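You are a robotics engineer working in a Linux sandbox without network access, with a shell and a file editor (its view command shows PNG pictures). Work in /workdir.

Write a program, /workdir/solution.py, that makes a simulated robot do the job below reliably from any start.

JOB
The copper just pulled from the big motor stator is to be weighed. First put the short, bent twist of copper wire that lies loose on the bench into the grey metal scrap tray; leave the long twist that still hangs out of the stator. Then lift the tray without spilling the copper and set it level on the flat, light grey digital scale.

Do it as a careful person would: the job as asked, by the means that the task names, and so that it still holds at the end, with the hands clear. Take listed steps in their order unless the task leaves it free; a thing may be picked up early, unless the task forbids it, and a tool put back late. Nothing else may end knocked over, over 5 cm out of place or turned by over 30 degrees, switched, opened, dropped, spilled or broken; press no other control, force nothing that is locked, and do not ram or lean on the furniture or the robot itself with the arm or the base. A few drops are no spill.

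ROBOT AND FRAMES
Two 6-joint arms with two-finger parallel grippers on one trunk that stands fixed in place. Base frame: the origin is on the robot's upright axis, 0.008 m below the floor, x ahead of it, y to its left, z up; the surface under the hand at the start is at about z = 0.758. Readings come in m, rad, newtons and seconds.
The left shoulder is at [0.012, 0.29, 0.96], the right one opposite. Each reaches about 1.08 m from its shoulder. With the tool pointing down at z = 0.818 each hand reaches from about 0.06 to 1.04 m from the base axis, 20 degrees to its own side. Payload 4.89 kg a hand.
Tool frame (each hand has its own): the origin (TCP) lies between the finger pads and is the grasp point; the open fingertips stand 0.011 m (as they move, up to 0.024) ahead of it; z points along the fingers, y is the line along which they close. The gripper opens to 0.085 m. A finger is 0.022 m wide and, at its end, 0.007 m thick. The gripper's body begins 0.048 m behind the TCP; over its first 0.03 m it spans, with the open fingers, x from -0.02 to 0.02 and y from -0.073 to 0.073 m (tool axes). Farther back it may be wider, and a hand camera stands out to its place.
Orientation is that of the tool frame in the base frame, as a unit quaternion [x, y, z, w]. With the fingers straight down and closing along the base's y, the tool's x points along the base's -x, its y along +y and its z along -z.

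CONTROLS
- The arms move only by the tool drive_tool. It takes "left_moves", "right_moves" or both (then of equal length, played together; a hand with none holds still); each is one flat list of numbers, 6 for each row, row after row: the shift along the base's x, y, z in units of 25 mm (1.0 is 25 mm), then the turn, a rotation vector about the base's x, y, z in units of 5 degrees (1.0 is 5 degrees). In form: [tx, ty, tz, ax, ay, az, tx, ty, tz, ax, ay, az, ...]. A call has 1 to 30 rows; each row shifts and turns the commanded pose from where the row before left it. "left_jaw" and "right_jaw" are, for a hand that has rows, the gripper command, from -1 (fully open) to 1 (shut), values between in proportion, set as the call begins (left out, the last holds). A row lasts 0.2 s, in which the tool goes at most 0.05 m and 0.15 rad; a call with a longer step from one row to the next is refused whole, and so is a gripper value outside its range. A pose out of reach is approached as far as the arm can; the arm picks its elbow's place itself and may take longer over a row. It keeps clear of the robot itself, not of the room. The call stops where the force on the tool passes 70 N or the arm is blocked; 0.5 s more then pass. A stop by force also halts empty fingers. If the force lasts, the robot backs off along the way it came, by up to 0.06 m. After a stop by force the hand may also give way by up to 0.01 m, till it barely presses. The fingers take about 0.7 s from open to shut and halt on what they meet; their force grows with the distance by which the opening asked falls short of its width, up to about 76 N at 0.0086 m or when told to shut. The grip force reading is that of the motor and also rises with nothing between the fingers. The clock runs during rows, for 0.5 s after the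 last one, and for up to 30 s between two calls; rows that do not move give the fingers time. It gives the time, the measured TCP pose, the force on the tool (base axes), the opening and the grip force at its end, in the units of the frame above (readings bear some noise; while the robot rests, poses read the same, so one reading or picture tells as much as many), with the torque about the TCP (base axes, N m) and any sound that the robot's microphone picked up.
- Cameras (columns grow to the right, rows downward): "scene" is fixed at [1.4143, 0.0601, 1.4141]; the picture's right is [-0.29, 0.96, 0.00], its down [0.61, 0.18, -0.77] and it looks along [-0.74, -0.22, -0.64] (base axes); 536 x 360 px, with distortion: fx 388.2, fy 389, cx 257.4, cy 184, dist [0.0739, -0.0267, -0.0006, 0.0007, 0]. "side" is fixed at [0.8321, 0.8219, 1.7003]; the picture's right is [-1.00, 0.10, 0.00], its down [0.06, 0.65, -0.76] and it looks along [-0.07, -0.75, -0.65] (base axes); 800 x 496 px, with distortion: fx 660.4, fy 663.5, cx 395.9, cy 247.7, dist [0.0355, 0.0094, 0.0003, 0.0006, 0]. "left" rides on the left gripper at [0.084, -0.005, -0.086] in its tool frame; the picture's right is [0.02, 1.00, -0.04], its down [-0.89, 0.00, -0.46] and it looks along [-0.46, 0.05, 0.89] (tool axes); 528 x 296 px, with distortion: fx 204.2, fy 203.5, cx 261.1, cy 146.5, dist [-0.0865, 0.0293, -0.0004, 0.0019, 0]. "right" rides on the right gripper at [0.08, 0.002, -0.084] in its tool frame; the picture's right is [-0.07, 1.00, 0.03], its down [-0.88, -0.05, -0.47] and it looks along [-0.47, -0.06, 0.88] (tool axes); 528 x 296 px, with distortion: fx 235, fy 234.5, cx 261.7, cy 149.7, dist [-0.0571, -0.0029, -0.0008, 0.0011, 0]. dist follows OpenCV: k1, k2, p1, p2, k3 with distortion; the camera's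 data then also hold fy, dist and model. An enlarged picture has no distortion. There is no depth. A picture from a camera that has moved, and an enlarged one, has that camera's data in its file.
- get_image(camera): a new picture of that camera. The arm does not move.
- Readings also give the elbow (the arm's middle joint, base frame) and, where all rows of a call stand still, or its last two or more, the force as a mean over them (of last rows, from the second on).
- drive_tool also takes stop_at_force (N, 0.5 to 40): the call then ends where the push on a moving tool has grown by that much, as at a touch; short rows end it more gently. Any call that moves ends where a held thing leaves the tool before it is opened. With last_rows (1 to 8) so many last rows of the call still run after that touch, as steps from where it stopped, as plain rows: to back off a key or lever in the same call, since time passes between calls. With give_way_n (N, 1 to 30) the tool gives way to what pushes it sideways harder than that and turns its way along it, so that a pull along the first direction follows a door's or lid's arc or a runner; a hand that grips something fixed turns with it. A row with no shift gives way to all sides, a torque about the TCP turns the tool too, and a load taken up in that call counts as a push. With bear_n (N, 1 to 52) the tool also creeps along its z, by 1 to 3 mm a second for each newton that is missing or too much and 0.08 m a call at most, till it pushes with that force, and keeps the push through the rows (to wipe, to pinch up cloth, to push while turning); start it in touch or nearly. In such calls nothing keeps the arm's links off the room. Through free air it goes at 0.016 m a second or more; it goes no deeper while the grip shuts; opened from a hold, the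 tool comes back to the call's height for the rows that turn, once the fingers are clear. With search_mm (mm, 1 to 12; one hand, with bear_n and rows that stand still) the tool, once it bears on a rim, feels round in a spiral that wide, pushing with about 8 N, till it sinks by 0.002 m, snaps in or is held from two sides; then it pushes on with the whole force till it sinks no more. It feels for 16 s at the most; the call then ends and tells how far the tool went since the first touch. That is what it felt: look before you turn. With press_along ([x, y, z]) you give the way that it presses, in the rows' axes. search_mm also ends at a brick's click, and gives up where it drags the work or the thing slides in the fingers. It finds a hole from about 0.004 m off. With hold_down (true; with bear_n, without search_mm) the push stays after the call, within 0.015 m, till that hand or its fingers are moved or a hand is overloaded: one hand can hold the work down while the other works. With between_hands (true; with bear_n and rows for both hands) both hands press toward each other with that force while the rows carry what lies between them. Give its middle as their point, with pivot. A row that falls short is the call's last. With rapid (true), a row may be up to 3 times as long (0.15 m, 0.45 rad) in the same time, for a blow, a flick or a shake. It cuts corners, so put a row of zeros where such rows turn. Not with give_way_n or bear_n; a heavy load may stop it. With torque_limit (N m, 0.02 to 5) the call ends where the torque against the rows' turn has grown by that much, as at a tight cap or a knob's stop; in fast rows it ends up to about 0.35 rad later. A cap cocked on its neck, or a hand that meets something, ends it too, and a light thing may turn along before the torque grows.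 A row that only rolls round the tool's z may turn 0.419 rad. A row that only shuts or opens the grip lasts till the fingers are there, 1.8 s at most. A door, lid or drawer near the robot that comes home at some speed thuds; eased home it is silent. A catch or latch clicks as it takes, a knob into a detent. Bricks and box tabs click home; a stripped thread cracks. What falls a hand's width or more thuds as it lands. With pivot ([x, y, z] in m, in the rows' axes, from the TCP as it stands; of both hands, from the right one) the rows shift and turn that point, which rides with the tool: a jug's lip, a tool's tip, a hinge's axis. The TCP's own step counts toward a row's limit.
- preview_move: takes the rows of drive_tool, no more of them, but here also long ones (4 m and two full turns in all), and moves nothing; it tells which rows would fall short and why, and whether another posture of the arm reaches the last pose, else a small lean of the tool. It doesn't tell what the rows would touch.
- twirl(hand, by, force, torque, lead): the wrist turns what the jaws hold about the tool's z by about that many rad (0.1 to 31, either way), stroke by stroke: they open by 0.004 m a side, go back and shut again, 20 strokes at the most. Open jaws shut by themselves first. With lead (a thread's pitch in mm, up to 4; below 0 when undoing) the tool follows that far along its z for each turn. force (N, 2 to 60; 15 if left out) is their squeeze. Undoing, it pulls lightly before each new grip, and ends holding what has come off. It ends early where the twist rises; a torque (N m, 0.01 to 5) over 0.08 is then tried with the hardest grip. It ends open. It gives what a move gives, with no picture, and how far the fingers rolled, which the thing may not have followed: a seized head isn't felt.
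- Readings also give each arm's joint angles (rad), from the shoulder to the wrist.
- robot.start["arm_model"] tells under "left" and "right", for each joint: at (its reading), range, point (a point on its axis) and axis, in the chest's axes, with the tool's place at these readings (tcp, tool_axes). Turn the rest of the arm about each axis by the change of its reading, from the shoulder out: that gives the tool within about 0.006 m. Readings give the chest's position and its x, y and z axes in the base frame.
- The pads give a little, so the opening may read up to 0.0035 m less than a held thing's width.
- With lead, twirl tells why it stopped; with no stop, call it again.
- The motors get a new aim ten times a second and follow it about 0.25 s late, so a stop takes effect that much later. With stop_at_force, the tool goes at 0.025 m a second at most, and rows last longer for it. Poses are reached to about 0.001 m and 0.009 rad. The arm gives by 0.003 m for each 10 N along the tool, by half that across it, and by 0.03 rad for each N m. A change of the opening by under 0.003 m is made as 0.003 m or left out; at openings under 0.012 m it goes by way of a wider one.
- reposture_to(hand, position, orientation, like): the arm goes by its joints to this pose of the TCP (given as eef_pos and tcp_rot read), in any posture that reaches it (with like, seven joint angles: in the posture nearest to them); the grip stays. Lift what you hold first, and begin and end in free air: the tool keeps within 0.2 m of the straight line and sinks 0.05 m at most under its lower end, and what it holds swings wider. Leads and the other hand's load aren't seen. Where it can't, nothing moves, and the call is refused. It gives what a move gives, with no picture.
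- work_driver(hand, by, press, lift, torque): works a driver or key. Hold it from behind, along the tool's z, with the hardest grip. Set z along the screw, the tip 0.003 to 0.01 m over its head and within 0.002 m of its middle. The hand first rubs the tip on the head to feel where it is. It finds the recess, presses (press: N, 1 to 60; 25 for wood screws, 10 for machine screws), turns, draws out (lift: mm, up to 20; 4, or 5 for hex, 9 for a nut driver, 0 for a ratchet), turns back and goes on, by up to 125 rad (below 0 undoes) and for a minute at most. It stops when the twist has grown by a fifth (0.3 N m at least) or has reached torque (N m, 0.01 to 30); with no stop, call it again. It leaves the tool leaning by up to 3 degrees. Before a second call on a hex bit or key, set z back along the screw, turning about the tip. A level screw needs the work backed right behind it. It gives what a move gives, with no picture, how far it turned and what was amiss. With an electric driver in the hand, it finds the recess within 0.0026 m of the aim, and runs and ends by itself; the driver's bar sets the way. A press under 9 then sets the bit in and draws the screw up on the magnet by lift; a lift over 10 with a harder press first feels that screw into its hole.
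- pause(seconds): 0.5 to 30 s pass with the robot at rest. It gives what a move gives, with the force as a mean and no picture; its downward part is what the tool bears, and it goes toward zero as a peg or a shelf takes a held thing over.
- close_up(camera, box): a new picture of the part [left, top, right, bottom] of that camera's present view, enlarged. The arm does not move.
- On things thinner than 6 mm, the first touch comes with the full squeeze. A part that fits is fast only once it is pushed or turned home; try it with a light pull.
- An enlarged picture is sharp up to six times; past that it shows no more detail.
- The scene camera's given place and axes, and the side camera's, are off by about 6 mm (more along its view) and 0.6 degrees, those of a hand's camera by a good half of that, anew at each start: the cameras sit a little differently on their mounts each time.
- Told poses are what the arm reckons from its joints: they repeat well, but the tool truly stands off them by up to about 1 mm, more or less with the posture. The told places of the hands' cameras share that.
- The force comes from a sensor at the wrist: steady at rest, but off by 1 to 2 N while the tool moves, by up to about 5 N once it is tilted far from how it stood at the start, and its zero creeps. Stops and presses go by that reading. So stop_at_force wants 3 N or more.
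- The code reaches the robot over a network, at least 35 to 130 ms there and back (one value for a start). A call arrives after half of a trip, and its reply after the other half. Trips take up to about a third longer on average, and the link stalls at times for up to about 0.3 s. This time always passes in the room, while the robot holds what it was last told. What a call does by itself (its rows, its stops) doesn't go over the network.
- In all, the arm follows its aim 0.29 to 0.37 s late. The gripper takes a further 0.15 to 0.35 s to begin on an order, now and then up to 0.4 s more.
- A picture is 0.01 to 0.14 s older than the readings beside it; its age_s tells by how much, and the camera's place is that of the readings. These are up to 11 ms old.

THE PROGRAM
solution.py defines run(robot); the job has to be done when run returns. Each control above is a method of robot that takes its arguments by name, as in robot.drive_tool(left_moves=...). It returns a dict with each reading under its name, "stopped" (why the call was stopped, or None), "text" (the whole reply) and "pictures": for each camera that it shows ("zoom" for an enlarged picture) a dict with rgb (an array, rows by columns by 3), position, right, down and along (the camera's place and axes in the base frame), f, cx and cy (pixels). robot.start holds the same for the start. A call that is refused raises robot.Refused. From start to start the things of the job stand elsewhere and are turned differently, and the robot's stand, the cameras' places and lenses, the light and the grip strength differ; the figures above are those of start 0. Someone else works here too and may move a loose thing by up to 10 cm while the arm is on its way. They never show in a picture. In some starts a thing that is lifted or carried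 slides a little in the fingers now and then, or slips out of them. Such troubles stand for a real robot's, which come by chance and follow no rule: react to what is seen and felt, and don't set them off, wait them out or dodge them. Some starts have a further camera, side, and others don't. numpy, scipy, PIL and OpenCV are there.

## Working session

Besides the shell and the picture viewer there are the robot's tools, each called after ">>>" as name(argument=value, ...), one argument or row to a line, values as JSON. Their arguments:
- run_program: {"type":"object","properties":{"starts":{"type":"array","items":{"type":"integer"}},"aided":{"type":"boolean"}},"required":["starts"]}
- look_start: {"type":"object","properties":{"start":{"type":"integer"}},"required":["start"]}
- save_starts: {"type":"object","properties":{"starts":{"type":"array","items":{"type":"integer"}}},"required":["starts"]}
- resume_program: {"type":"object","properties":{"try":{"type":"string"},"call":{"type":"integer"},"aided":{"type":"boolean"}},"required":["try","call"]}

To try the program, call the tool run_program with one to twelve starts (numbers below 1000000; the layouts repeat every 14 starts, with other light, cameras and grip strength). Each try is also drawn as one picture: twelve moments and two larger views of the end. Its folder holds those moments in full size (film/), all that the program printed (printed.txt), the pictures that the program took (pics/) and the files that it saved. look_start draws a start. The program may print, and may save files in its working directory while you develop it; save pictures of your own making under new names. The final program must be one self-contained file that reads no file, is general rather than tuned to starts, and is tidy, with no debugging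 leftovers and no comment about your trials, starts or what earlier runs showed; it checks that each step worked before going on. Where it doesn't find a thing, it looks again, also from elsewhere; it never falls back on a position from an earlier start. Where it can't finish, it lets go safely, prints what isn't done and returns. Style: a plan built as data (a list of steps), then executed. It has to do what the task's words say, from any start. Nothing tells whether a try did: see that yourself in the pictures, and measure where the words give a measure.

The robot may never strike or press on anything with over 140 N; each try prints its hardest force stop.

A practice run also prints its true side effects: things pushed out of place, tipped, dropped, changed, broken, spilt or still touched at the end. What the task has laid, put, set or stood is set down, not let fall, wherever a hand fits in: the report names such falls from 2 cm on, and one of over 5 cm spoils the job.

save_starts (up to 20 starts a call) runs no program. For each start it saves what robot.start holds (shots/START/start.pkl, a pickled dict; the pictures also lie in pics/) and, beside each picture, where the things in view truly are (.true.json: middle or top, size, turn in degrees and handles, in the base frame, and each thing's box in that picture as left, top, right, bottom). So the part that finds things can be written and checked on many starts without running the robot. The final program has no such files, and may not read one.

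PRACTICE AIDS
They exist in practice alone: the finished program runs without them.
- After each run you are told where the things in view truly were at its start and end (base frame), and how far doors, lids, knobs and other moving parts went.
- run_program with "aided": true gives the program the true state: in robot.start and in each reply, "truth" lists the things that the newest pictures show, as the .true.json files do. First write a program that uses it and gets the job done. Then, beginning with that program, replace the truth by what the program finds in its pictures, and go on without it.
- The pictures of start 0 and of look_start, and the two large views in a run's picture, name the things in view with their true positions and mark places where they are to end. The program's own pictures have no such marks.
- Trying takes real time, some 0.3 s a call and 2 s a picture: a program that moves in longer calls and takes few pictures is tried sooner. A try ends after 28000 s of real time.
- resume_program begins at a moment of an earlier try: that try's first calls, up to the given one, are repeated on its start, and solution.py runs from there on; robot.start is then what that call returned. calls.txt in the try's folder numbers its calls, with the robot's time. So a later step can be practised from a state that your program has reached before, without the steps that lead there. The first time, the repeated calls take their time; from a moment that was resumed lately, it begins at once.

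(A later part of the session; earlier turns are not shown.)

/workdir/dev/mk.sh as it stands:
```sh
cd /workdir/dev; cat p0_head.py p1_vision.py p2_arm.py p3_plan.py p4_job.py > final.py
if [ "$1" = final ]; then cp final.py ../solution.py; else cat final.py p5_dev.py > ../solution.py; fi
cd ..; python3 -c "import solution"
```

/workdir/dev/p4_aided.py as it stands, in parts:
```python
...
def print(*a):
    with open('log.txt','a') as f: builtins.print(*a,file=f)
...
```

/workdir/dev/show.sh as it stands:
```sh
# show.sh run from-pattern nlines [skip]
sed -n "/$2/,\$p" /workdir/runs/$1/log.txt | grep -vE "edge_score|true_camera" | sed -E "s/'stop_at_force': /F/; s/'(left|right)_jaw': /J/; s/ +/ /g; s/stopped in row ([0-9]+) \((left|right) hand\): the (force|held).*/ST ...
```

>>> run_program(
  starts=[300,301,302,303,304,305,306,307,308,309,310,311],
)

```text
start 300: the program ran to its end; ended at 209 s after 147 calls; force stops 0; side effects: none; picture: runs/028_start300/film.png
truly, at the start (base frame, m): pulled copper coil middle [0.904, 0.364, 0.753]; copper scrap tray top [0.773, 0.612, 0.746], turned -91.0 degrees; copper scrap tray middle [0.773, 0.612, 0.772], turned -91.0 degrees; scrap scale pan top [0.722, 0.147, 0.762], turned -2.0 degrees; press lever middle [0.709, -0.207, 0.923], turned to -0.0 degrees (shut 0.0, open 100.0); scrap scale middle [0.721, 0.129, 0.753], turned -2.0 degrees; scrap scale tare button middle [0.773, 0.041, 0.763], slid to -0.0 (shut 0.0, open 0.002); flat screwdriver middle [0.854, 0.034, 0.756], turned 63.0 degrees; press ram middle [0.691, -0.304, 0.846], slid to -0.0 (shut 0.0, open 0.038); bolt and nut middle [0.762, -0.166, 0.752], turned -117.0 degrees; bolt and nut middle [0.8, -0.175, 0.752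], turned -112.0 degrees; rubber sealing ring middle [0.831, -0.124, 0.747], turned -91.0 degrees; bolt and nut middle [0.834, -0.188, 0.752], turned -107.0 degrees
truly, at the end (base frame, m): pulled copper coil middle [0.697, 0.179, 0.774]; copper scrap tray top [0.706, 0.173, 0.764], turned -145.0 degrees; copper scrap tray middle [0.706, 0.173, 0.79], turned -145.0 degrees; scrap scale pan top [0.722, 0.147, 0.762], turned -2.0 degrees; press lever middle [0.709, -0.207, 0.923], turned to -0.0 degrees (shut 0.0, open 100.0)
truly, parts that move: press lever turns from 0 (shut) to 100 (open) degrees: -0 at the start, -0 to -0 on the way, -0 at the end; scrap scale tare button slides from 0 (shut) to 2 (open) mm: -0 at the start, -0 to -0 on the way, -0 at the end; press ram slides from 0 (shut) to 38 (open) mm: -0 at the start, -0 to -0 on the way, -0 at the end
Done: the twist is in the tray, and the tray is level on the scale.

start 301: the program ran to its end; ended at 214 s after 146 calls; force stops 0; side effects: none; picture: runs/028_start301/film.png
truly, at the start (base frame, m): pulled copper coil middle [0.892, -0.339, 0.768]; copper scrap tray top [0.966, -0.068, 0.761], turned -134.0 degrees; copper scrap tray middle [0.966, -0.068, 0.787], turned -134.0 degrees; scrap scale pan top [0.604, -0.388, 0.777], turned -45.0 degrees; press lever middle [0.359, -0.622, 0.938], turned to -0.0 degrees (shut 0.0, open 100.0); scrap scale tare button middle [0.569, -0.5, 0.778], slid to -0.0 (shut 0.0, open 0.002); flat screwdriver middle [0.63, -0.544, 0.771], turned 20.0 degrees; scrap scale middle [0.592, -0.401, 0.768], turned -45.0 degrees; rubber sealing ring middle [0.505, -0.644, 0.762], turned -134.0 degrees; 21 mm shim ring middle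 [0.593, -0.667, 0.761], turned -133.0 degrees; bolt and nut middle [0.426, -0.628, 0.767], turned -160.0 degrees; hex nut middle [0.559, -0.719, 0.763], turned -117.0 degrees; bolt and nut middle [0.464, -0.693, 0.767], turned -151.0 degrees; terminal block middle [0.511, -0.719, 0.773], turned -176.0 degrees; hex bolt middle [0.563, -0.734, 0.764], turned 11.0 degrees; small ball bearing middle [0.581, -0.758, 0.766], turned -134.0 degrees
truly, at the end (base frame, m): pulled copper coil middle [0.605, -0.327, 0.789]; copper scrap tray top [0.611, -0.358, 0.779], turned 170.0 degrees; copper scrap tray middle [0.611, -0.358, 0.805], turned 170.0 degrees; scrap scale pan top [0.604, -0.388, 0.777], turned -45.0 degrees; press lever middle [0.359, -0.622, 0.938], turned to -0.0 degrees (shut 0.0, open 100.0)
truly, parts that move: press lever turns from 0 (shut) to 100 (open) degrees: -0 at the start, -0 to -0 on the way, -0 at the end; scrap scale tare button slides from 0 (shut) to 2 (open) mm: -0 at the start, -0 to -0 on the way, -0 at the end
Done: the twist is in the tray, and the tray is level on the scale.

start 302: the program ran to its end; ended at 263 s after 186 calls; force stops 0; side effects: none; picture: runs/028_start302/film.png
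truly, at the start (base frame, m): pulled copper coil middle [0.87, -0.448, 0.75]; copper scrap tray top [0.967, -0.184, 0.744], turned -138.0 degrees; copper scrap tray middle [0.967, -0.184, 0.769], turned -138.0 degrees; scrap scale pan top [0.593, -0.459, 0.76], turned -41.0 degrees; scrap scale middle [0.581, -0.473, 0.751], turned -41.0 degrees; scrap scale tare button middle [0.566, -0.574, 0.761], slid to -0.0 (shut 0.0, open 0.002); flat screwdriver middle [0.592, -0.631, 0.753], turned 15.0 degrees; steel bar middle [0.762, -0.488, 0.747], turned -60.0 degrees; press lever middle [0.316, -0.686, 0.921], turned to -0.0 degrees (shut 0.0, open 100.0); half drawn copper coil middle [0.82, -0.637, 0.777]; 21 mm shim ring middle [0.577, -0.741, 0.743], turned -100.0 degrees; rubber sealing ring middle [0.46, -0.72, 0.744], turned -138.0 degrees; bolt and nut middle [0.382, -0.698, 0.75], turned -165.0 degrees; bolt and nut middle [0.401, -0.731, 0.762], turned 17.0 degrees; terminal block middle [0.46, -0.795, 0.756], turned 180.0 degrees; bolt and nut middle [0.415, -0.766, 0.75], turned -155.0 degrees
truly, at the end (base frame, m): pulled copper coil middle [0.592, -0.414, 0.771]; copper scrap tray top [0.597, -0.429, 0.762], turned 175.0 degrees; copper scrap tray middle [0.597, -0.429, 0.787], turned 175.0 degrees; scrap scale pan top [0.593, -0.459, 0.76], turned -41.0 degrees
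truly, parts that move: scrap scale tare button slides from 0 (shut) to 2 (open) mm: -0 at the start, -0 to -0 on the way, -0 at the end; press lever turns from 0 (shut) to 100 (open) degrees: -0 at the start, -0 to -0 on the way, -0 at the end
carry it over the scale: the hand does not bear the tray
Done: the twist is in the tray, and the tray is level on the scale.

start 303: the program ran to its end; ended at 199 s after 144 calls; force stops 0; side effects: none; picture: runs/028_start303/film.png
truly, at the start (base frame, m): pulled copper coil middle [0.844, 0.47, 0.767]; copper scrap tray top [0.699, 0.71, 0.761], turned -87.0 degrees; copper scrap tray middle [0.699, 0.71, 0.786], turned -87.0 degrees; scrap scale pan top [0.675, 0.243, 0.776], turned 8.0 degrees; press lever middle [0.682, -0.111, 0.937], turned to -0.0 degrees (shut 0.0, open 100.0); press ram middle [0.669, -0.209, 0.86], slid to -0.0 (shut 0.0, open 0.038); bolt and nut middle [0.733, -0.067, 0.766], turned -114.0 degrees; scrap scale tare button middle [0.745, 0.149, 0.777], slid to -0.0 (shut 0.0, open 0.002); flat screwdriver middle [0.812, 0.138, 0.77], turned 66.0 degrees; scrap scale middle [0.678, 0.226, 0.767], turned 8.0 degrees; bolt and nut middle [0.771, -0.074, 0.766], turned -109.0 degrees; rubber sealing ring middle [0.799, -0.021, 0.761], turned -87.0 degrees; bolt and nut middle [0.806, -0.084, 0.766], turned -104.0 degrees; marker pen middle [0.805, -0.125, 0.766], turned -172.0 degrees; terminal block middle [0.857, -0.068, 0.772], turned -129.0 degrees
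truly, at the end (base frame, m): pulled copper coil middle [0.636, 0.277, 0.788]; copper scrap tray top [0.654, 0.266, 0.779], turned -135.0 degrees; copper scrap tray middle [0.654, 0.266, 0.804], turned -135.0 degrees; scrap scale pan top [0.675, 0.243, 0.776], turned 8.0 degrees
truly, parts that move: press lever turns from 0 (shut) to 100 (open) degrees: -0 at the start, -0 to -0 on the way, -0 at the end; press ram slides from 0 (shut) to 38 (open) mm: -0 at the start, -0 to -0 on the way, -0 at the end; scrap scale tare button slides from 0 (shut) to 2 (open) mm: -0 at the start, -0 to -0 on the way, -0 at the end
Done: the twist is in the tray, and the tray is level on the scale.

start 304: the program ran to its end; ended at 354 s after 212 calls; force stops 0; side effects: none; picture: runs/028_start304/film.png
truly, at the start (base frame, m): pulled copper coil middle [0.389, 0.888, 0.752]; copper scrap tray top [0.123, 0.979, 0.746], turned -47.0 degrees; copper scrap tray middle [0.123, 0.979, 0.771], turned -47.0 degrees; scrap scale pan top [0.411, 0.62, 0.761], turned 30.0 degrees; scrap scale middle [0.42, 0.604, 0.752], turned 30.0 degrees; scrap scale tare button middle [0.511, 0.558, 0.762], slid to -0.0 (shut 0.0, open 0.002); press ram middle [0.691, 0.256, 0.845], slid to -0.0 (shut 0.0, open 0.038); flat screwdriver middle [0.577, 0.613, 0.755], turned 106.0 degrees; steel bar middle [0.431, 0.781, 0.749], turned 31.0 degrees; press lever middle [0.638, 0.339, 0.922], turned to -0.0 degrees (shut 0.0, open 100.0); 21 mm shim ring middle [0.659, 0.581, 0.745], turned -57.0 degrees; rubber sealing ring middle [0.669, 0.483, 0.746], turned -47.0 degrees; bolt and nut middle [0.648, 0.405, 0.751], turned -74.0 degrees; half drawn copper coil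 middle [0.578, 0.841, 0.779]; bolt and nut middle [0.681, 0.425, 0.751], turned -69.0 degrees
truly, at the end (base frame, m): pulled copper coil middle [0.356, 0.645, 0.773]; copper scrap tray top [0.382, 0.633, 0.764], turned -120.0 degrees; copper scrap tray middle [0.382, 0.633, 0.789], turned -120.0 degrees; scrap scale pan top [0.411, 0.62, 0.761], turned 30.0 degrees; press lever middle [0.638, 0.339, 0.922], turned to -0.0 degrees (shut 0.0, open 100.0)
truly, parts that move: scrap scale tare button slides from 0 (shut) to 2 (open) mm: -0 at the start, -0 to -0 on the way, -0 at the end; press ram slides from 0 (shut) to 38 (open) mm: -0 at the start, -0 to -0 on the way, -0 at the end; press lever turns from 0 (shut) to 100 (open) degrees: -0 at the start, -0 to -0 on the way, -0 at the end
grip the twist: the twist is not between the fingers
grip the twist: the twist is not between the fingers
grip the twist: the twist is not between the fingers
Done: the twist is in the tray, and the tray is level on the scale.

start 305: the program ran to its end; ended at 222 s after 151 calls; force stops 0; side effects: none; picture: runs/028_start305/film.png
truly, at the start (base frame, m): pulled copper coil middle [0.955, -0.245, 0.755]; copper scrap tray top [1.016, 0.029, 0.749], turned -131.0 degrees; copper scrap tray middle [1.016, 0.029, 0.774], turned -131.0 degrees; scrap scale pan top [0.691, -0.311, 0.764], turned -57.0 degrees; scrap scale middle [0.676, -0.321, 0.755], turned -57.0 degrees; scrap scale tare button middle [0.634, -0.414, 0.765], slid to -0.0 (shut 0.0, open 0.002); flat screwdriver middle [0.704, -0.464, 0.758], turned 23.0 degrees; steel bar middle [0.853, -0.299, 0.752], turned -53.0 degrees; press lever middle [0.438, -0.555,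 0.925], turned to -0.0 degrees (shut 0.0, open 100.0); half drawn copper coil middle [0.931, -0.438, 0.782]; 21 mm shim ring middle [0.671, -0.576, 0.748], turned -125.0 degrees; rubber sealing ring middle [0.585, -0.569, 0.749], turned -131.0 degrees; bolt and nut middle [0.505, -0.557, 0.754], turned -157.0 degrees; bolt and nut middle [0.528, -0.588, 0.754], turned -152.0 degrees; bolt and nut middle [0.546, -0.62, 0.754], turned -148.0 degrees; hex nut middle [0.643, -0.642, 0.75], turned -114.0 degrees
truly, at the end (base frame, m): pulled copper coil middle [0.61, -0.227, 0.776]; copper scrap tray top [0.69, -0.277, 0.767], turned 160.0 degrees; copper scrap tray middle [0.69, -0.277, 0.792], turned 160.0 degrees; scrap scale pan top [0.691, -0.311, 0.764], turned -57.0 degrees; press lever middle [0.438, -0.555, 0.925], turned to -0.0 degrees (shut 0.0, open 100.0)
truly, parts that move: scrap scale tare button slides from 0 (shut) to 2 (open) mm: -0 at the start, -0 to -0 on the way, -0 at the end; press lever turns from 0 (shut) to 100 (open) degrees: -0 at the start, -0 to -0 on the way, -0 at the end
Done: the twist is in the tray, and the tray is level on the scale.

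start 306: the program ran to its end; ended at 386 s after 262 calls; force stops 0; side effects: none; picture: runs/028_start306/film.png
truly, at the start (base frame, m): pulled copper coil middle [0.919, -0.257, 0.767]; copper scrap tray top [0.971, 0.018, 0.76], turned -129.0 degrees; copper scrap tray middle [0.971, 0.018, 0.786], turned -129.0 degrees; scrap scale pan top [0.642, -0.314, 0.776], turned -34.0 degrees; press lever middle [0.411, -0.583, 0.937], turned to -0.0 degrees (shut 0.0, open 100.0); scrap scale middle [0.632, -0.329, 0.767], turned -34.0 degrees; scrap scale tare button middle [0.63, -0.431, 0.777], slid to -0.0 (shut 0.0, open 0.002); flat screwdriver middle [0.674, -0.484, 0.77], turned 25.0 degrees; bolt and nut middle [0.478, -0.583, 0.766], turned -155.0 degrees; rubber sealing ring middle [0.559, -0.593, 0.761], turned -129.0 degrees; steel bar middle [0.819, -0.314, 0.763], turned -51.0 degrees; bolt and nut middle [0.502, -0.614, 0.766], turned -151.0 degrees; press ram middle [0.337, -0.647, 0.86], slid to -0.0 (shut 0.0, open 0.038); 21 mm shim ring middle [0.664, -0.601, 0.76], turned -84.0 degrees
truly, at the end (base frame, m): pulled copper coil middle [0.587, -0.257, 0.788]; copper scrap tray top [0.636, -0.285, 0.778], turned -175.0 degrees; copper scrap tray middle [0.636, -0.285, 0.804], turned -175.0 degrees; scrap scale pan top [0.642, -0.314, 0.776], turned -34.0 degrees; press lever middle [0.411, -0.583, 0.937], turned to -0.0 degrees (shut 0.0, open 100.0)
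truly, parts that move: press lever turns from 0 (shut) to 100 (open) degrees: -0 at the start, -0 to -0 on the way, -0 at the end; scrap scale tare button slides from 0 (shut) to 2 (open) mm: -0 at the start, -0 to -0 on the way, -0 at the end; press ram slides from 0 (shut) to 38 (open) mm: -0 at the start, -0 to -0 on the way, -0 at the end
carry it over the scale: the hand does not bear the tray
carry it over the scale: the hand does not bear the tray
lift the tray level: the tray did not come off the bench
Done: the twist is in the tray, and the tray is level on the scale.

start 307: the program ran to its end; ended at 197 s after 142 calls; force stops 0; side effects: none; picture: runs/028_start307/film.png
truly, at the start (base frame, m): pulled copper coil middle [0.853, 0.456, 0.749]; copper scrap tray top [0.714, 0.7, 0.743], turned -89.0 degrees; copper scrap tray middle [0.714, 0.7, 0.768], turned -89.0 degrees; scrap scale pan top [0.693, 0.239, 0.759], turned -9.0 degrees; press lever middle [0.676, -0.12, 0.92], turned to -0.0 degrees (shut 0.0, open 100.0); press ram middle [0.661, -0.218, 0.842], slid to -0.0 (shut 0.0, open 0.038); scrap scale tare button middle [0.731, 0.128, 0.76], slid to -0.0 (shut 0.0, open 0.002)
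truly, at the end (base frame, m): pulled copper coil middle [0.669, 0.276, 0.77]; copper scrap tray top [0.674, 0.266, 0.761], turned -150.0 degrees; copper scrap tray middle [0.674, 0.266, 0.786], turned -150.0 degrees; scrap scale pan top [0.693, 0.239, 0.759], turned -9.0 degrees
truly, parts that move: press lever turns from 0 (shut) to 100 (open) degrees: -0 at the start, -0 to -0 on the way, -0 at the end; press ram slides from 0 (shut) to 38 (open) mm: -0 at the start, -0 to -0 on the way, -0 at the end; scrap scale tare button slides from 0 (shut) to 2 (open) mm: -0 at the start, -0 to -0 on the way, -0 at the end
Done: the twist is in the tray, and the tray is level on the scale.

start 308: the program ran to its end; ended at 212 s after 147 calls; force stops 0; side effects: none; picture: runs/028_start308/film.png
truly, at the start (base frame, m): pulled copper coil middle [0.865, -0.352, 0.766]; copper scrap tray top [0.955, -0.086, 0.76], turned -137.0 degrees; copper scrap tray middle [0.955, -0.086, 0.785], turned -137.0 degrees; scrap scale pan top [0.585, -0.365, 0.776], turned -46.0 degrees; scrap scale tare button middle [0.549, -0.477, 0.777], slid to -0.0 (shut 0.0, open 0.002); press lever middle [0.316, -0.603, 0.937], turned to -0.0 degrees (shut 0.0, open 100.0); scrap scale middle [0.572, -0.378, 0.767], turned -46.0 degrees; flat screwdriver middle [0.591, -0.542, 0.77], turned 16.0 degrees; rubber sealing ring middle [0.461, -0.634, 0.761], turned -137.0 degrees; 21 mm shim ring middle [0.568, -0.647, 0.759], turned -93.0 degrees; bolt and nut middle [0.403, -0.646, 0.778], turned 19.0 degrees; bolt and nut middle [0.383, -0.613, 0.766], turned -164.0 degrees; steel bar middle [0.758, -0.395, 0.763], turned -59.0 degrees; bolt and nut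 middle [0.417, -0.68, 0.766], turned -154.0 degrees; half drawn copper coil middle [0.819, -0.542, 0.793]; hex nut middle [0.51, -0.712, 0.762], turned -120.0 degrees
truly, at the end (base frame, m): pulled copper coil middle [0.599, -0.315, 0.787]; copper scrap tray top [0.596, -0.336, 0.778], turned 170.0 degrees; copper scrap tray middle [0.596, -0.336, 0.803], turned 170.0 degrees; scrap scale pan top [0.585, -0.365, 0.776], turned -46.0 degrees; press lever middle [0.316, -0.603, 0.937], turned to -0.0 degrees (shut 0.0, open 100.0)
truly, parts that move: scrap scale tare button slides from 0 (shut) to 2 (open) mm: -0 at the start, -0 to -0 on the way, -0 at the end; press lever turns from 0 (shut) to 100 (open) degrees: -0 at the start, -0 to -0 on the way, -0 at the end
Done: the twist is in the tray, and the tray is level on the scale.

start 309: the program ran to its end; ended at 215 s after 144 calls; force stops 0; side effects: none; picture: runs/028_start309/film.png
truly, at the start (base frame, m): pulled copper coil middle [0.837, -0.394, 0.763]; copper scrap tray top [0.934, -0.131, 0.757], turned -138.0 degrees; copper scrap tray middle [0.934, -0.131, 0.782], turned -138.0 degrees; scrap scale pan top [0.569, -0.419, 0.772], turned -60.0 degrees; press lever middle [0.282, -0.632, 0.933], turned to -0.0 degrees (shut 0.0, open 100.0); scrap scale middle [0.553, -0.428, 0.763], turned -60.0 degrees; scrap scale tare button middle [0.506, -0.519, 0.773], slid to -0.0 (shut 0.0, open 0.002); flat screwdriver middle [0.558, -0.577, 0.766], turned 15.0 degrees; bolt and nut middle [0.349, -0.643, 0.772], turned -15.0 degrees; steel bar middle [0.729, -0.434, 0.76], turned -60.0 degrees; rubber sealing ring middle [0.426, -0.666, 0.757], turned -138.0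 degrees
truly, at the end (base frame, m): pulled copper coil middle [0.581, -0.369, 0.784]; copper scrap tray top [0.57, -0.385, 0.775], turned 155.0 degrees; copper scrap tray middle [0.57, -0.385, 0.8], turned 155.0 degrees; scrap scale pan top [0.569, -0.419, 0.772], turned -60.0 degrees; press lever middle [0.282, -0.632, 0.933], turned to -0.0 degrees (shut 0.0, open 100.0)
truly, parts that move: press lever turns from 0 (shut) to 100 (open) degrees: -0 at the start, -0 to -0 on the way, -0 at the end; scrap scale tare button slides from 0 (shut) to 2 (open) mm: -0 at the start, -0 to -0 on the way, -0 at the end
Done: the twist is in the tray, and the tray is level on the scale.

start 310: the program ran to its end; ended at 223 s after 144 calls; force stops 0; side effects: none; picture: runs/028_start310/film.png
truly, at the start (base frame, m): pulled copper coil middle [0.856, -0.408, 0.751]; copper scrap tray top [0.948, -0.143, 0.745], turned -138.0 degrees; copper scrap tray middle [0.948, -0.143, 0.77], turned -138.0 degrees; scrap scale pan top [0.584, -0.433, 0.761], turned -51.0 degrees; press lever middle [0.306, -0.655, 0.922], turned to -0.0 degrees (shut 0.0, open 100.0); scrap scale tare button middle [0.537, -0.541, 0.762], slid to -0.0 (shut 0.0, open 0.002); scrap scale middle [0.57, -0.444, 0.752], turned -51.0 degrees; flat screwdriver middle [0.581, -0.596, 0.755], turned 16.0 degrees; rubber sealing ring middle [0.45, -0.687, 0.746], turned -138.0 degrees; bolt and nut middle [0.372, -0.666, 0.751], turned -164.0 degrees; bolt and nut middle [0.392, -0.699, 0.763], turned 18.0 degrees; 21 mm shim ring middle [0.527, -0.713, 0.744], turned -93.0 degrees; bolt and nut middle [0.406, -0.733, 0.751], turned -154.0 degrees; steel bar middle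 [0.749, -0.45, 0.748], turned -60.0 degrees; press ram middle [0.223, -0.708, 0.845], slid to -0.0 (shut 0.0, open 0.038); terminal block middle [0.451, -0.762, 0.757], turned -180.0 degrees
truly, at the end (base frame, m): pulled copper coil middle [0.588, -0.378, 0.772]; copper scrap tray top [0.584, -0.395, 0.763], turned 174.0 degrees; copper scrap tray middle [0.584, -0.395, 0.788], turned 174.0 degrees; scrap scale pan top [0.584, -0.433, 0.761], turned -52.0 degrees; press lever middle [0.306, -0.655, 0.922], turned to -0.0 degrees (shut 0.0, open 100.0)
truly, parts that move: press lever turns from 0 (shut) to 100 (open) degrees: -0 at the start, -0 to -0 on the way, -0 at the end; scrap scale tare button slides from 0 (shut) to 2 (open) mm: -0 at the start, -0 to -0 on the way, -0 at the end; press ram slides from 0 (shut) to 38 (open) mm: -0 at the start, -0 to -0 on the way, -0 at the end
Done: the twist is in the tray, and the tray is level on the scale.

start 311: the program ran to its end; ended at 279 s after 180 calls; force stops 0; side effects: none; picture: runs/028_start311/film.png
truly, at the start (base frame, m): pulled copper coil middle [0.444, -0.881, 0.76]; copper scrap tray top [0.69, -0.746, 0.753], turned -180.0 degrees; copper scrap tray middle [0.69, -0.746, 0.779], turned -180.0 degrees; scrap scale pan top [0.208, -0.718, 0.769], turned -104.0 degrees; scrap scale middle [0.19, -0.713, 0.76], turned -104.0 degrees; steel bar middle [0.337, -0.84, 0.756], turned -102.0 degrees
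truly, at the end (base frame, m): pulled copper coil middle [0.258, -0.711, 0.781]; copper scrap tray top [0.243, -0.721, 0.771], turned 105.0 degrees; copper scrap tray middle [0.243, -0.721, 0.797], turned 105.0 degrees; scrap scale pan top [0.208, -0.718, 0.769], turned -104.0 degrees
truly, parts that move: press lever turns from 0 (shut) to 100 (open) degrees: -0 at the start, -0 to -0 on the way, -0 at the end; scrap scale tare button slides from 0 (shut) to 2 (open) mm: -0 at the start, -0 to -0 on the way, -0 at the end
carry it over the scale: the hand does not bear the tray
Done: the twist is in the tray, and the tray is level on the scale.
```

```bash
cd /workdir; python3 - <<'E'
import cv2,glob,numpy as np
ims=[]
for r in sorted(glob.glob('runs/028_*')):
    im=cv2.imread(r+'/film.png')[600:1000,0:640]; im=cv2.resize(im,(480,300),interpolation=cv2.INTER_AREA); cv2.putText(im,r[-3:],(20,20),0,.7,(0,0,255),2); ims.append(im)
cv2.imwrite('dev/a.png',np.vstack([np.hstack(ims[i:i+3]) for i in range(0,12,3)]))
E
```

```text
(no output)
```

View /workdir/dev/a.png

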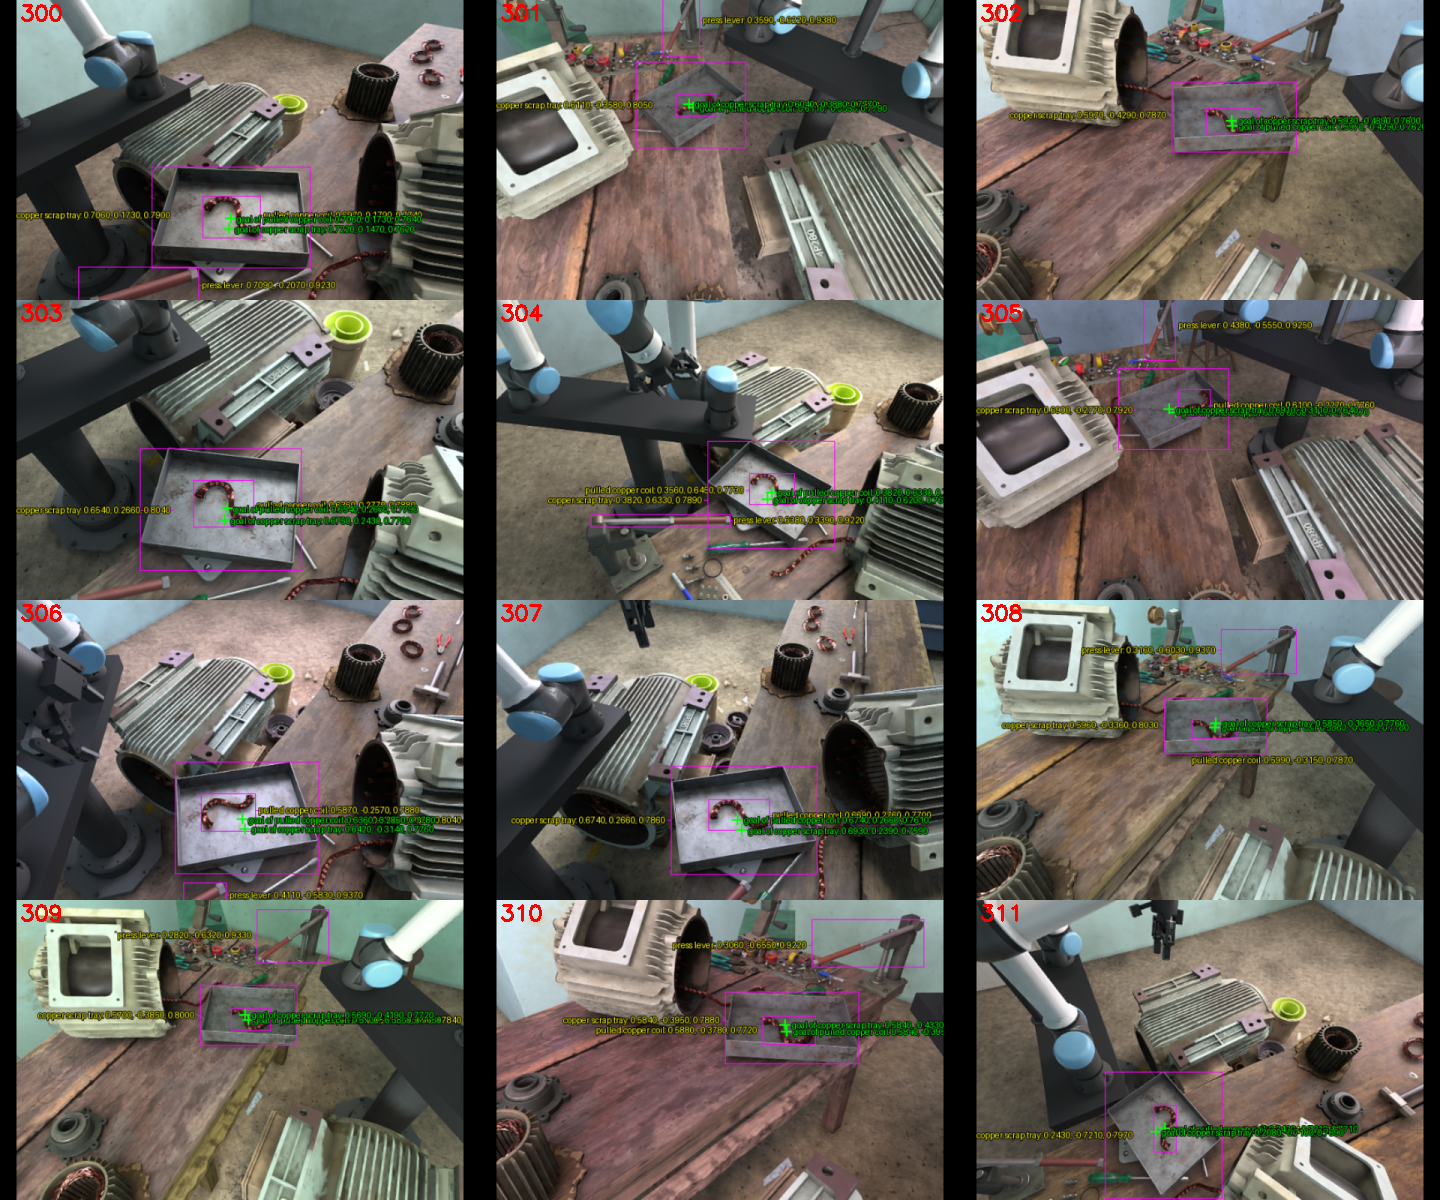

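View /workdir/runs/028_start304/film.png

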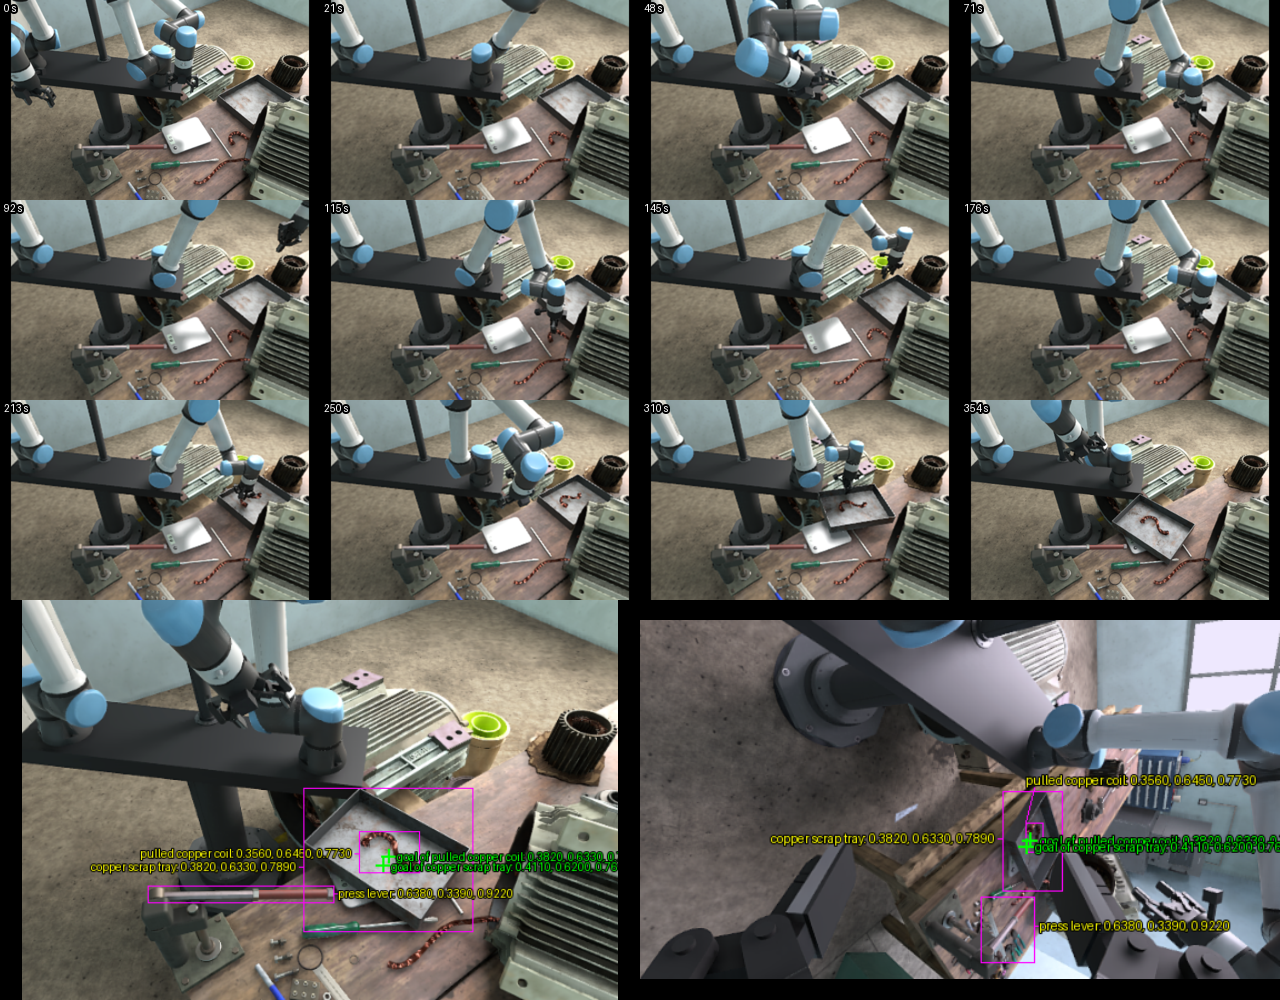

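```bash
cd /workdir; sh dev/mk.sh
```

```text
(no output)
```

>>> run_program(
  starts=[304,306],
  aided=true,
)

```text
start 304: the program ran to its end; ended at 254 s after 149 calls; force stops 0; side effects: none; picture: runs/029_start304/film.png
truly, at the start (base frame, m): pulled copper coil middle [0.389, 0.888, 0.752]; copper scrap tray top [0.123, 0.979, 0.746], turned -47.0 degrees; copper scrap tray middle [0.123, 0.979, 0.771], turned -47.0 degrees; scrap scale pan top [0.411, 0.62, 0.761], turned 30.0 degrees; scrap scale middle [0.42, 0.604, 0.752], turned 30.0 degrees; scrap scale tare button middle [0.511, 0.558, 0.762], slid to -0.0 (shut 0.0, open 0.002); press ram middle [0.691, 0.256, 0.845], slid to -0.0 (shut 0.0, open 0.038); flat screwdriver middle [0.577, 0.613, 0.755], turned 106.0 degrees; steel bar middle [0.431, 0.781, 0.749], turned 31.0 degrees; press lever middle [0.638, 0.339, 0.922], turned to -0.0 degrees (shut 0.0, open 100.0); 21 mm shim ring middle [0.659, 0.581, 0.745], turned -57.0 degrees; rubber sealing ring middle [0.669, 0.483, 0.746], turned -47.0 degrees; bolt and nut middle [0.648, 0.405, 0.751], turned -74.0 degrees; half drawn copper coil middle [0.578, 0.841, 0.779]; bolt and nut middle [0.681, 0.425, 0.751], turned -69.0 degrees
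truly, at the end (base frame, m): pulled copper coil middle [0.365, 0.637, 0.773]; copper scrap tray top [0.382, 0.634, 0.764], turned -120.0 degrees; copper scrap tray middle [0.382, 0.634, 0.789], turned -120.0 degrees; scrap scale pan top [0.411, 0.62, 0.761], turned 30.0 degrees; press lever middle [0.638, 0.339, 0.922], turned to -0.0 degrees (shut 0.0, open 100.0)
truly, parts that move: scrap scale tare button slides from 0 (shut) to 2 (open) mm: -0 at the start, -0 to -0 on the way, -0 at the end; press ram slides from 0 (shut) to 38 (open) mm: -0 at the start, -0 to -0 on the way, -0 at the end; press lever turns from 0 (shut) to 100 (open) degrees: -0 at the start, -0 to -0 on the way, -0 at the end
Done: the twist is in the tray, and the tray is level on the scale.

start 306: the program ran to its end; ended at 221 s after 146 calls; force stops 0; side effects: none; picture: runs/029_start306/film.png
truly, at the start (base frame, m): pulled copper coil middle [0.919, -0.257, 0.767]; copper scrap tray top [0.971, 0.018, 0.76], turned -129.0 degrees; copper scrap tray middle [0.971, 0.018, 0.786], turned -129.0 degrees; scrap scale pan top [0.642, -0.314, 0.776], turned -34.0 degrees; press lever middle [0.411, -0.583, 0.937], turned to -0.0 degrees (shut 0.0, open 100.0); scrap scale middle [0.632, -0.329, 0.767], turned -34.0 degrees; scrap scale tare button middle [0.63, -0.431, 0.777], slid to -0.0 (shut 0.0, open 0.002); flat screwdriver middle [0.674, -0.484, 0.77], turned 25.0 degrees; bolt and nut middle [0.478, -0.583, 0.766], turned -155.0 degrees; rubber sealing ring middle [0.559, -0.593, 0.761], turned -129.0 degrees; steel bar middle [0.819, -0.314, 0.763], turned -51.0 degrees; bolt and nut middle [0.502, -0.614, 0.766], turned -151.0 degrees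; press ram middle [0.337, -0.647, 0.86], slid to -0.0 (shut 0.0, open 0.038); 21 mm shim ring middle [0.664, -0.601, 0.76], turned -84.0 degrees
truly, at the end (base frame, m): pulled copper coil middle [0.597, -0.253, 0.788]; copper scrap tray top [0.642, -0.282, 0.778], turned -180.0 degrees; copper scrap tray middle [0.642, -0.282, 0.804], turned -180.0 degrees; scrap scale pan top [0.642, -0.314, 0.776], turned -34.0 degrees; press lever middle [0.411, -0.583, 0.937], turned to -0.0 degrees (shut 0.0, open 100.0)
truly, parts that move: press lever turns from 0 (shut) to 100 (open) degrees: -0 at the start, -0 to -0 on the way, -0 at the end; scrap scale tare button slides from 0 (shut) to 2 (open) mm: -0 at the start, -0 to -0 on the way, -0 at the end; press ram slides from 0 (shut) to 38 (open) mm: -0 at the start, -0 to -0 on the way, -0 at the end
Done: the twist is in the tray, and the tray is level on the scale.
```

```bash
cd /workdir; sh dev/mk.sh final; sh dev/show.sh 029_start304 "STEP grip the twist" 75 | grep -vE "find_box|clutter" | cut -c1-130; grep -E "STATORERR|CAMERR" runs/029_start304/log.txt;  sh dev/show.sh 029_start306 "STEP lift the tray" 400 | grep -B5 SETBACK | cut -c1-130
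```

```text
STEP grip the twist
 32 t72 9 {} [0.3519 0.8375 0.8451] lean16 w 0.0851 0.0 [1.4 1.0 1.5] 
 33 t74 3 {J0.01} [0.3525 0.8377 0.8452] lean16 w 0.0424 0.0 [1.0 1.2 1.4] 
 find_twist [0.3829 0.876 0.75 ] y96.0 t0.0 s0.77 
 35 t76 2 {} [0.362 0.8382 0.8128] lean16 w 0.0424 0.1 [0.7 1.1 1.4] 
 36 t82 30 {F4.0} [0.3614 0.8533 0.7674] lean16 w 0.0424 0.7 [0.9 0.8 2.0] STOP27 force
 37 t83 1 {} [0.3614 0.8528 0.7693] lean16 w 0.0424 0.1 [1.0 1.0 0.7] 
 38 pause [0.7 0.9 0.8] [-0.17 0.09 0.05] 0.0424 0.2
 39 t86 3 {J0.68} [0.3614 0.8529 0.7698] lean16 w 0.0184 16.2 [1.3 1.1 2.1] 
 40 t87 3 {J1.0} [0.3614 0.8529 0.7701] lean16 w 0.0177 33.0 [1.3 0.1 0.9] 
STEP bring it over the tray
 41 t92 20 {} [0.3185 0.7404 0.9197] lean16 w 0.0177 32.3 [1.0 1.4 -0.6] 
 42 t96 14 {} [0.0843 0.9366 0.9198] lean16 w 0.0177 33.0 [1.5 0.4 0.0] 
STEP lay it in the tray
 47 t99 4 {} [0.0844 0.9362 0.8695] lean16 w 0.0177 33.1 [0.7 1.1 0.4] 
 48 pause [0.7 1.4 0.3] [-0.26 0.13 0.06] 0.0177 32.5
 49 t107 30 {F4.0} [0.0849 0.9365 0.7797] lean16 w 0.0177 32.5 [0.8 1.2 0.3] 
 50 t108 5 {F4.0} [0.0847 0.9369 0.773] lean16 w 0.0177 32.5 [1.3 0.8 2.4] STOP5 force
 51 t110 3 {J0.11} [0.0847 0.9368 0.7731] lean16 w 0.0376 0.1 [0.9 1.1 1.2] 
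 52 t113 12 {} [0.0848 0.936 0.9033] lean16 w 0.0376 0.1 [0.7 1.1 0.3] 
STEP true the hand's camera
 54 t118 20 {} [0.0725 0.9408 1.0917] lean21 w 0.0376 0.0 [1.8 -0.1 -0.7] 
 55 t120 3 {J-1.0} [0.0724 0.9403 1.0915] lean21 w 0.0851 0.0 [1.7 0.0 -0.8] 
 58 t127 29 {} [0.1495 0.9931 1.0942] lean17 w 0.0851 0.1 [-1.1 0.2 1.1] 
 fit_thing [0.1305 0.9812 0.7433] y132.6 t0.0 s0.89 ERR [ 7. 2. -0.] tt 0 low 0.743
 fit_thing [0.1151 0.9766 0.7433] y132.5 t0.0 s0.90 ERR [-8. -2. -0.] tt 0 low 0.743
STEP see the twist in the tray
 61 t132 11 {} [0.1338 1.0148 1.094] lean19 w 0.0851 0.0 [-0.4 -0.9 -0.2] 
 fit_thing [0.1232 0.9789 0.7433] y132.7 t0.0 s0.89 ERR [ 0. -0. -0.] tt 0 low 0.743
 find_twist [0.1162 0.9649 0.7463] y72.0 t0.0 s0.90 
STEP find the scale
 64 t140 30 {} [0.383 0.6175 1.091] lean19 w 0.0851 0.1 [-1.3 0.6 1.3] 
 65 t142 5 {} [0.4722 0.6058 1.0623] lean20 w 0.0851 0.0 [-1.5 0.4 1.2] 
 fit_thing [0.4196 0.6037 0.7433] y119.9 t0.0 s0.89 
STEP grip the tray's wall
 71 t152 26 {} [0.0259 0.8998 0.8488] lean6 w 0.0851 0.1 [0.5 -0.5 -0.1] 
 72 t154 3 {J0.15} [0.0261 0.8997 0.8489] lean6 w 0.0365 0.0 [0.7 -0.3 -0.2] 
 fit_thing [0.1232 0.979 0.7434] y132.7 t0.1 s0.78 ERR [ 0. 0. -0.] tt 0 low 0.743
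 76 t157 1 {} [0.0259 0.9009 0.8364] lean6 w 0.0365 0.0 [0.8 -0.5 0.5] 
 77 t159 6 {F6.0} [0.0283 0.8984 0.8063] lean6 w 0.0365 0.0 [0.4 -0.1 0.6] 
 78 t160 3 {J0.53} [0.0283 0.8983 0.8064] lean6 w 0.0203 0.1 [0.4 -0.4 0.6] 
 79 t165 27 {F4.0} [0.0298 0.8945 0.7714] lean6 w 0.0203 0.1 [0.4 -0.2 1.6] STOP20 force
 80 t166 1 {} [0.0299 0.8944 0.7722] lean6 w 0.0203 0.0 [0.5 -0.2 0.3] 
 81 pause [0.5 -0.1 0.2] [0.01 0.09 -0.02] 0.0203 0.0
 82 t169 3 {J1.0} [0.0301 0.8945 0.7723] lean6 w 0.0029 28.8 [1.1 0.5 0.5] 
 83 pause [1.6 0.8 0.9] [-0.1 -0.02 -0.08] 0.0029 28.6
STEP lift the tray level
 84 t171 3 {F20} [0.0302 0.8944 0.7756] lean6 w 0.0029 28.4 [0.6 -0.6 -6.2] 
 85 t173 2 {F20} [0.03 0.8941 0.7744] lean6 w 0.0044 30.0 [0.2 0.2 -10.4] 
 86 t174 2 {F20} [0.0293 0.8941 0.7752] lean9 w 0.0076 32.6 [1.0 -0.1 -12.2] 
 87 t175 2 {F20} [0.029 0.8943 0.7755] lean13 w 0.008 32.3 [1.5 0.0 -12.1] 
 88 t176 3 {F20} [0.029 0.8938 0.7882] lean10 w 0.0087 32.0 [0.6 -0.2 -12.1] 
 fit_thing [0.1233 0.9767 0.7579] y131.9 t1.0 s0.78 ERR [-1. 0. 0.] tt 1 low 0.755
 92 t180 5 {F20} [0.03 0.8942 0.8121] lean11 w 0.0087 31.5 [0.9 -0.2 -12.1] 
 fit_thing [0.1231 0.979 0.7843] y132.9 t0.4 s0.78 ERR [ 0. -0. 1.] tt 1 low 0.781
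 96 pause [1.4 -0.3 -11.9] [-0.93 1.31 0.01] 0.0087 31.6
STEP carry it over the scale
 97 t186 6 {F6} [0.0326 0.8462 0.8117] lean11 w 0.0087 31.7 [0.9 0.1 -11.7] 
 98 pause [1.1 0.1 -12.0] [-0.88 1.36 0.01] 0.0087 31.6
 fit_thing [0.1344 0.9209 0.7832] y126.5 t0.2 s0.83 ERR [-1. -0. 1.] tt 0 low 0.782
 102 t191 6 {F6} [0.0604 0.8014 0.8126] lean11 w 0.0091 31.7 [0.7 0.1 -11.7] 
 103 pause [0.9 0.3 -11.9] [-0.87 1.36 -0.01] 0.0091 31.4
 fit_thing [0.1642 0.8728 0.7839] y125.1 t0.3 s0.81 ERR [ 0. -0. 0.] tt 0 low 0.783
 107 t196 6 {F6} [0.088 0.7664 0.8117] lean11 w 0.0091 31.2 [0.8 0.4 -12.0] 
STATORERR [21.  3.] -3 bench err 0
CAMERR [array([-0.0018,  0.008 ]), array([0., 0.])]
```

```bash
cd /workdir; sed -n 28,100p runs/028_start304/calls.txt | awk '{printf "%s:%s:%s ", $1,$2,substr($4,1,3)}'; cat > solution.py <<'E'
def run(robot):
    s=robot.start
    print({k:s[k] for k in s if k.startswith('left_') and 'joint' not in k and 'elbow' not in k})
    r=robot.get_image(camera='left')
    print([(t['name'],t.get('centre'),t.get('foot_top_z')) for t in r.get('truth',[]) if 'pulled' in t['name']])
    robot.get_image(camera='scene')
E
```

```text
28:57.8:pre 29:64.2:dri 30:64.3:clo 31:66.0:pre 32:68.8:dri 33:70.8:dri 34:70.9:clo 35:72.4:dri 36:76.8:dri 37:77.8:dri 38:79.0:pau 39:80.9:dri 40:82.7:dri 41:83.8:pau 42:87.0:dri 43:87.1:pre 44:91.5:dri 45:93.9:dri 46:94.0:clo 47:95.4:pre 48:99.5:dri 49:99.7:clo 50:101.4:pre 51:103.8:dri 52:105.8:dri 53:105.9:clo 54:106.4:pre 55:107.5:dri 56:108.9:dri 57:109.0:clo 58:110.5:dri 59:115.5:dri 60:116.5:dri 61:117.6:pau 62:119.4:dri 63:121.1:dri 64:122.3:pau 65:125.5:dri 66:125.6:pre 67:130.4:dri 68:132.8:dri 69:132.9:clo 70:133.9:pre 71:137.9:dri 72:139.9:dri 73:144.3:dri 74:145.4:pau 75:147.4:dri 76:149.1:dri 77:150.3:pau 78:152.6:dri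 79:152.8:pre 80:156.8:dri 81:158.9:dri 82:159.1:clo 83:160.2:pre 84:166.8:dri 85:166.9:clo 86:168.4:pre 87:171.2:dri 88:173.2:dri 89:173.3:clo 90:173.8:pre 91:174.8:dri 92:176.2:dri 93:176.3:clo 94:176.8:pre 95:177.9:dri 96:179.3:dri 97:179.4:clo 98:180.9:dri 99:187.3:dri 100:188.3:dri 
```

>>> resume_program(
  try="028_start304",
  call=40,
  aided=true,
)

```text
start 304: the program ran to its end; ended at 83 s after 2 calls; force stops 0; side effects: loose coil is still touched; picture: runs/030_start304/film.png
truly, at the start (base frame, m): pulled copper coil middle [0.389, 0.888, 0.752]; copper scrap tray top [0.123, 0.979, 0.746], turned -47.0 degrees; copper scrap tray middle [0.123, 0.979, 0.771], turned -47.0 degrees; scrap scale pan top [0.411, 0.62, 0.761], turned 30.0 degrees; scrap scale middle [0.42, 0.604, 0.752], turned 30.0 degrees; scrap scale tare button middle [0.511, 0.558, 0.762], slid to -0.0 (shut 0.0, open 0.002); press ram middle [0.691, 0.256, 0.845], slid to -0.0 (shut 0.0, open 0.038); flat screwdriver middle [0.577, 0.613, 0.755], turned 106.0 degrees; steel bar middle [0.431, 0.781, 0.749], turned 31.0 degrees; press lever middle [0.638, 0.339, 0.922], turned to -0.0 degrees (shut 0.0, open 100.0); 21 mm shim ring middle [0.659, 0.581, 0.745], turned -57.0 degrees; rubber sealing ring middle [0.669, 0.483, 0.746], turned -47.0 degrees; bolt and nut middle [0.648, 0.405, 0.751], turned -74.0 degrees; half drawn copper coil middle [0.578, 0.841, 0.779]; bolt and nut middle [0.681, 0.425, 0.751], turned -69.0 degrees
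truly, at the end (base frame, m): pulled copper coil middle [0.381, 0.887, 0.752]; copper scrap tray top [0.123, 0.979, 0.746], turned -47.0 degrees; copper scrap tray middle [0.123, 0.979, 0.771], turned -47.0 degrees; scrap scale pan top [0.411, 0.62, 0.761], turned 30.0 degrees; steel bar middle [0.431, 0.781, 0.749], turned 31.0 degrees; half drawn copper coil middle [0.578, 0.841, 0.779]; scrap scale middle [0.42, 0.604, 0.752], turned 30.0 degrees; burnt copper coil middle [0.467, 1.074, 0.835]; burnt copper coil middle [0.501, 1.073, 0.813]; motor stator middle [0.563, 1.053, 0.952], turned -18.0 degrees; scrap scale tare button middle [0.511, 0.558, 0.762], slid to -0.0 (shut 0.0, open 0.002); burnt copper coil middle [0.641, 1.034, 0.867]; burnt copper coil middle [0.639, 1.023, 0.94]; burnt copper coil middle [0.596, 1.045, 0.989]; flat screwdriver middle [0.577, 0.613, 0.755], turned 106.0 degrees; 21 mm shim ring middle [0.659, 0.581, 0.745], turned -57.0 degrees
truly, parts that move: scrap scale tare button slides from 0 (shut) to 2 (open) mm: -0 at the start, -0 to -0 on the way, -0 at the end; press ram slides from 0 (shut) to 38 (open) mm: -0 at the start, -0 to -0 on the way, -0 at the end; press lever turns from 0 (shut) to 100 (open) degrees: -0 at the start, -0 to -0 on the way, -0 at the end
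{'left_eef_pos': [0.3602, 0.8474, 0.7855], 'left_tcp_rot': [-0.671, 0.728, 0.095, 0.105], 'left_wrist_force': [1.8, 1.3, 4.9], 'left_mean force': [1.7, 1.27, 4.61], 'left_moment': [-0.2, 0.12, 0.07], 'left_gripper_width': 0.0, 'left_grasp_force': 26.2}
[('pulled copper coil', [0.381, 0.887, 0.752], None)]
```

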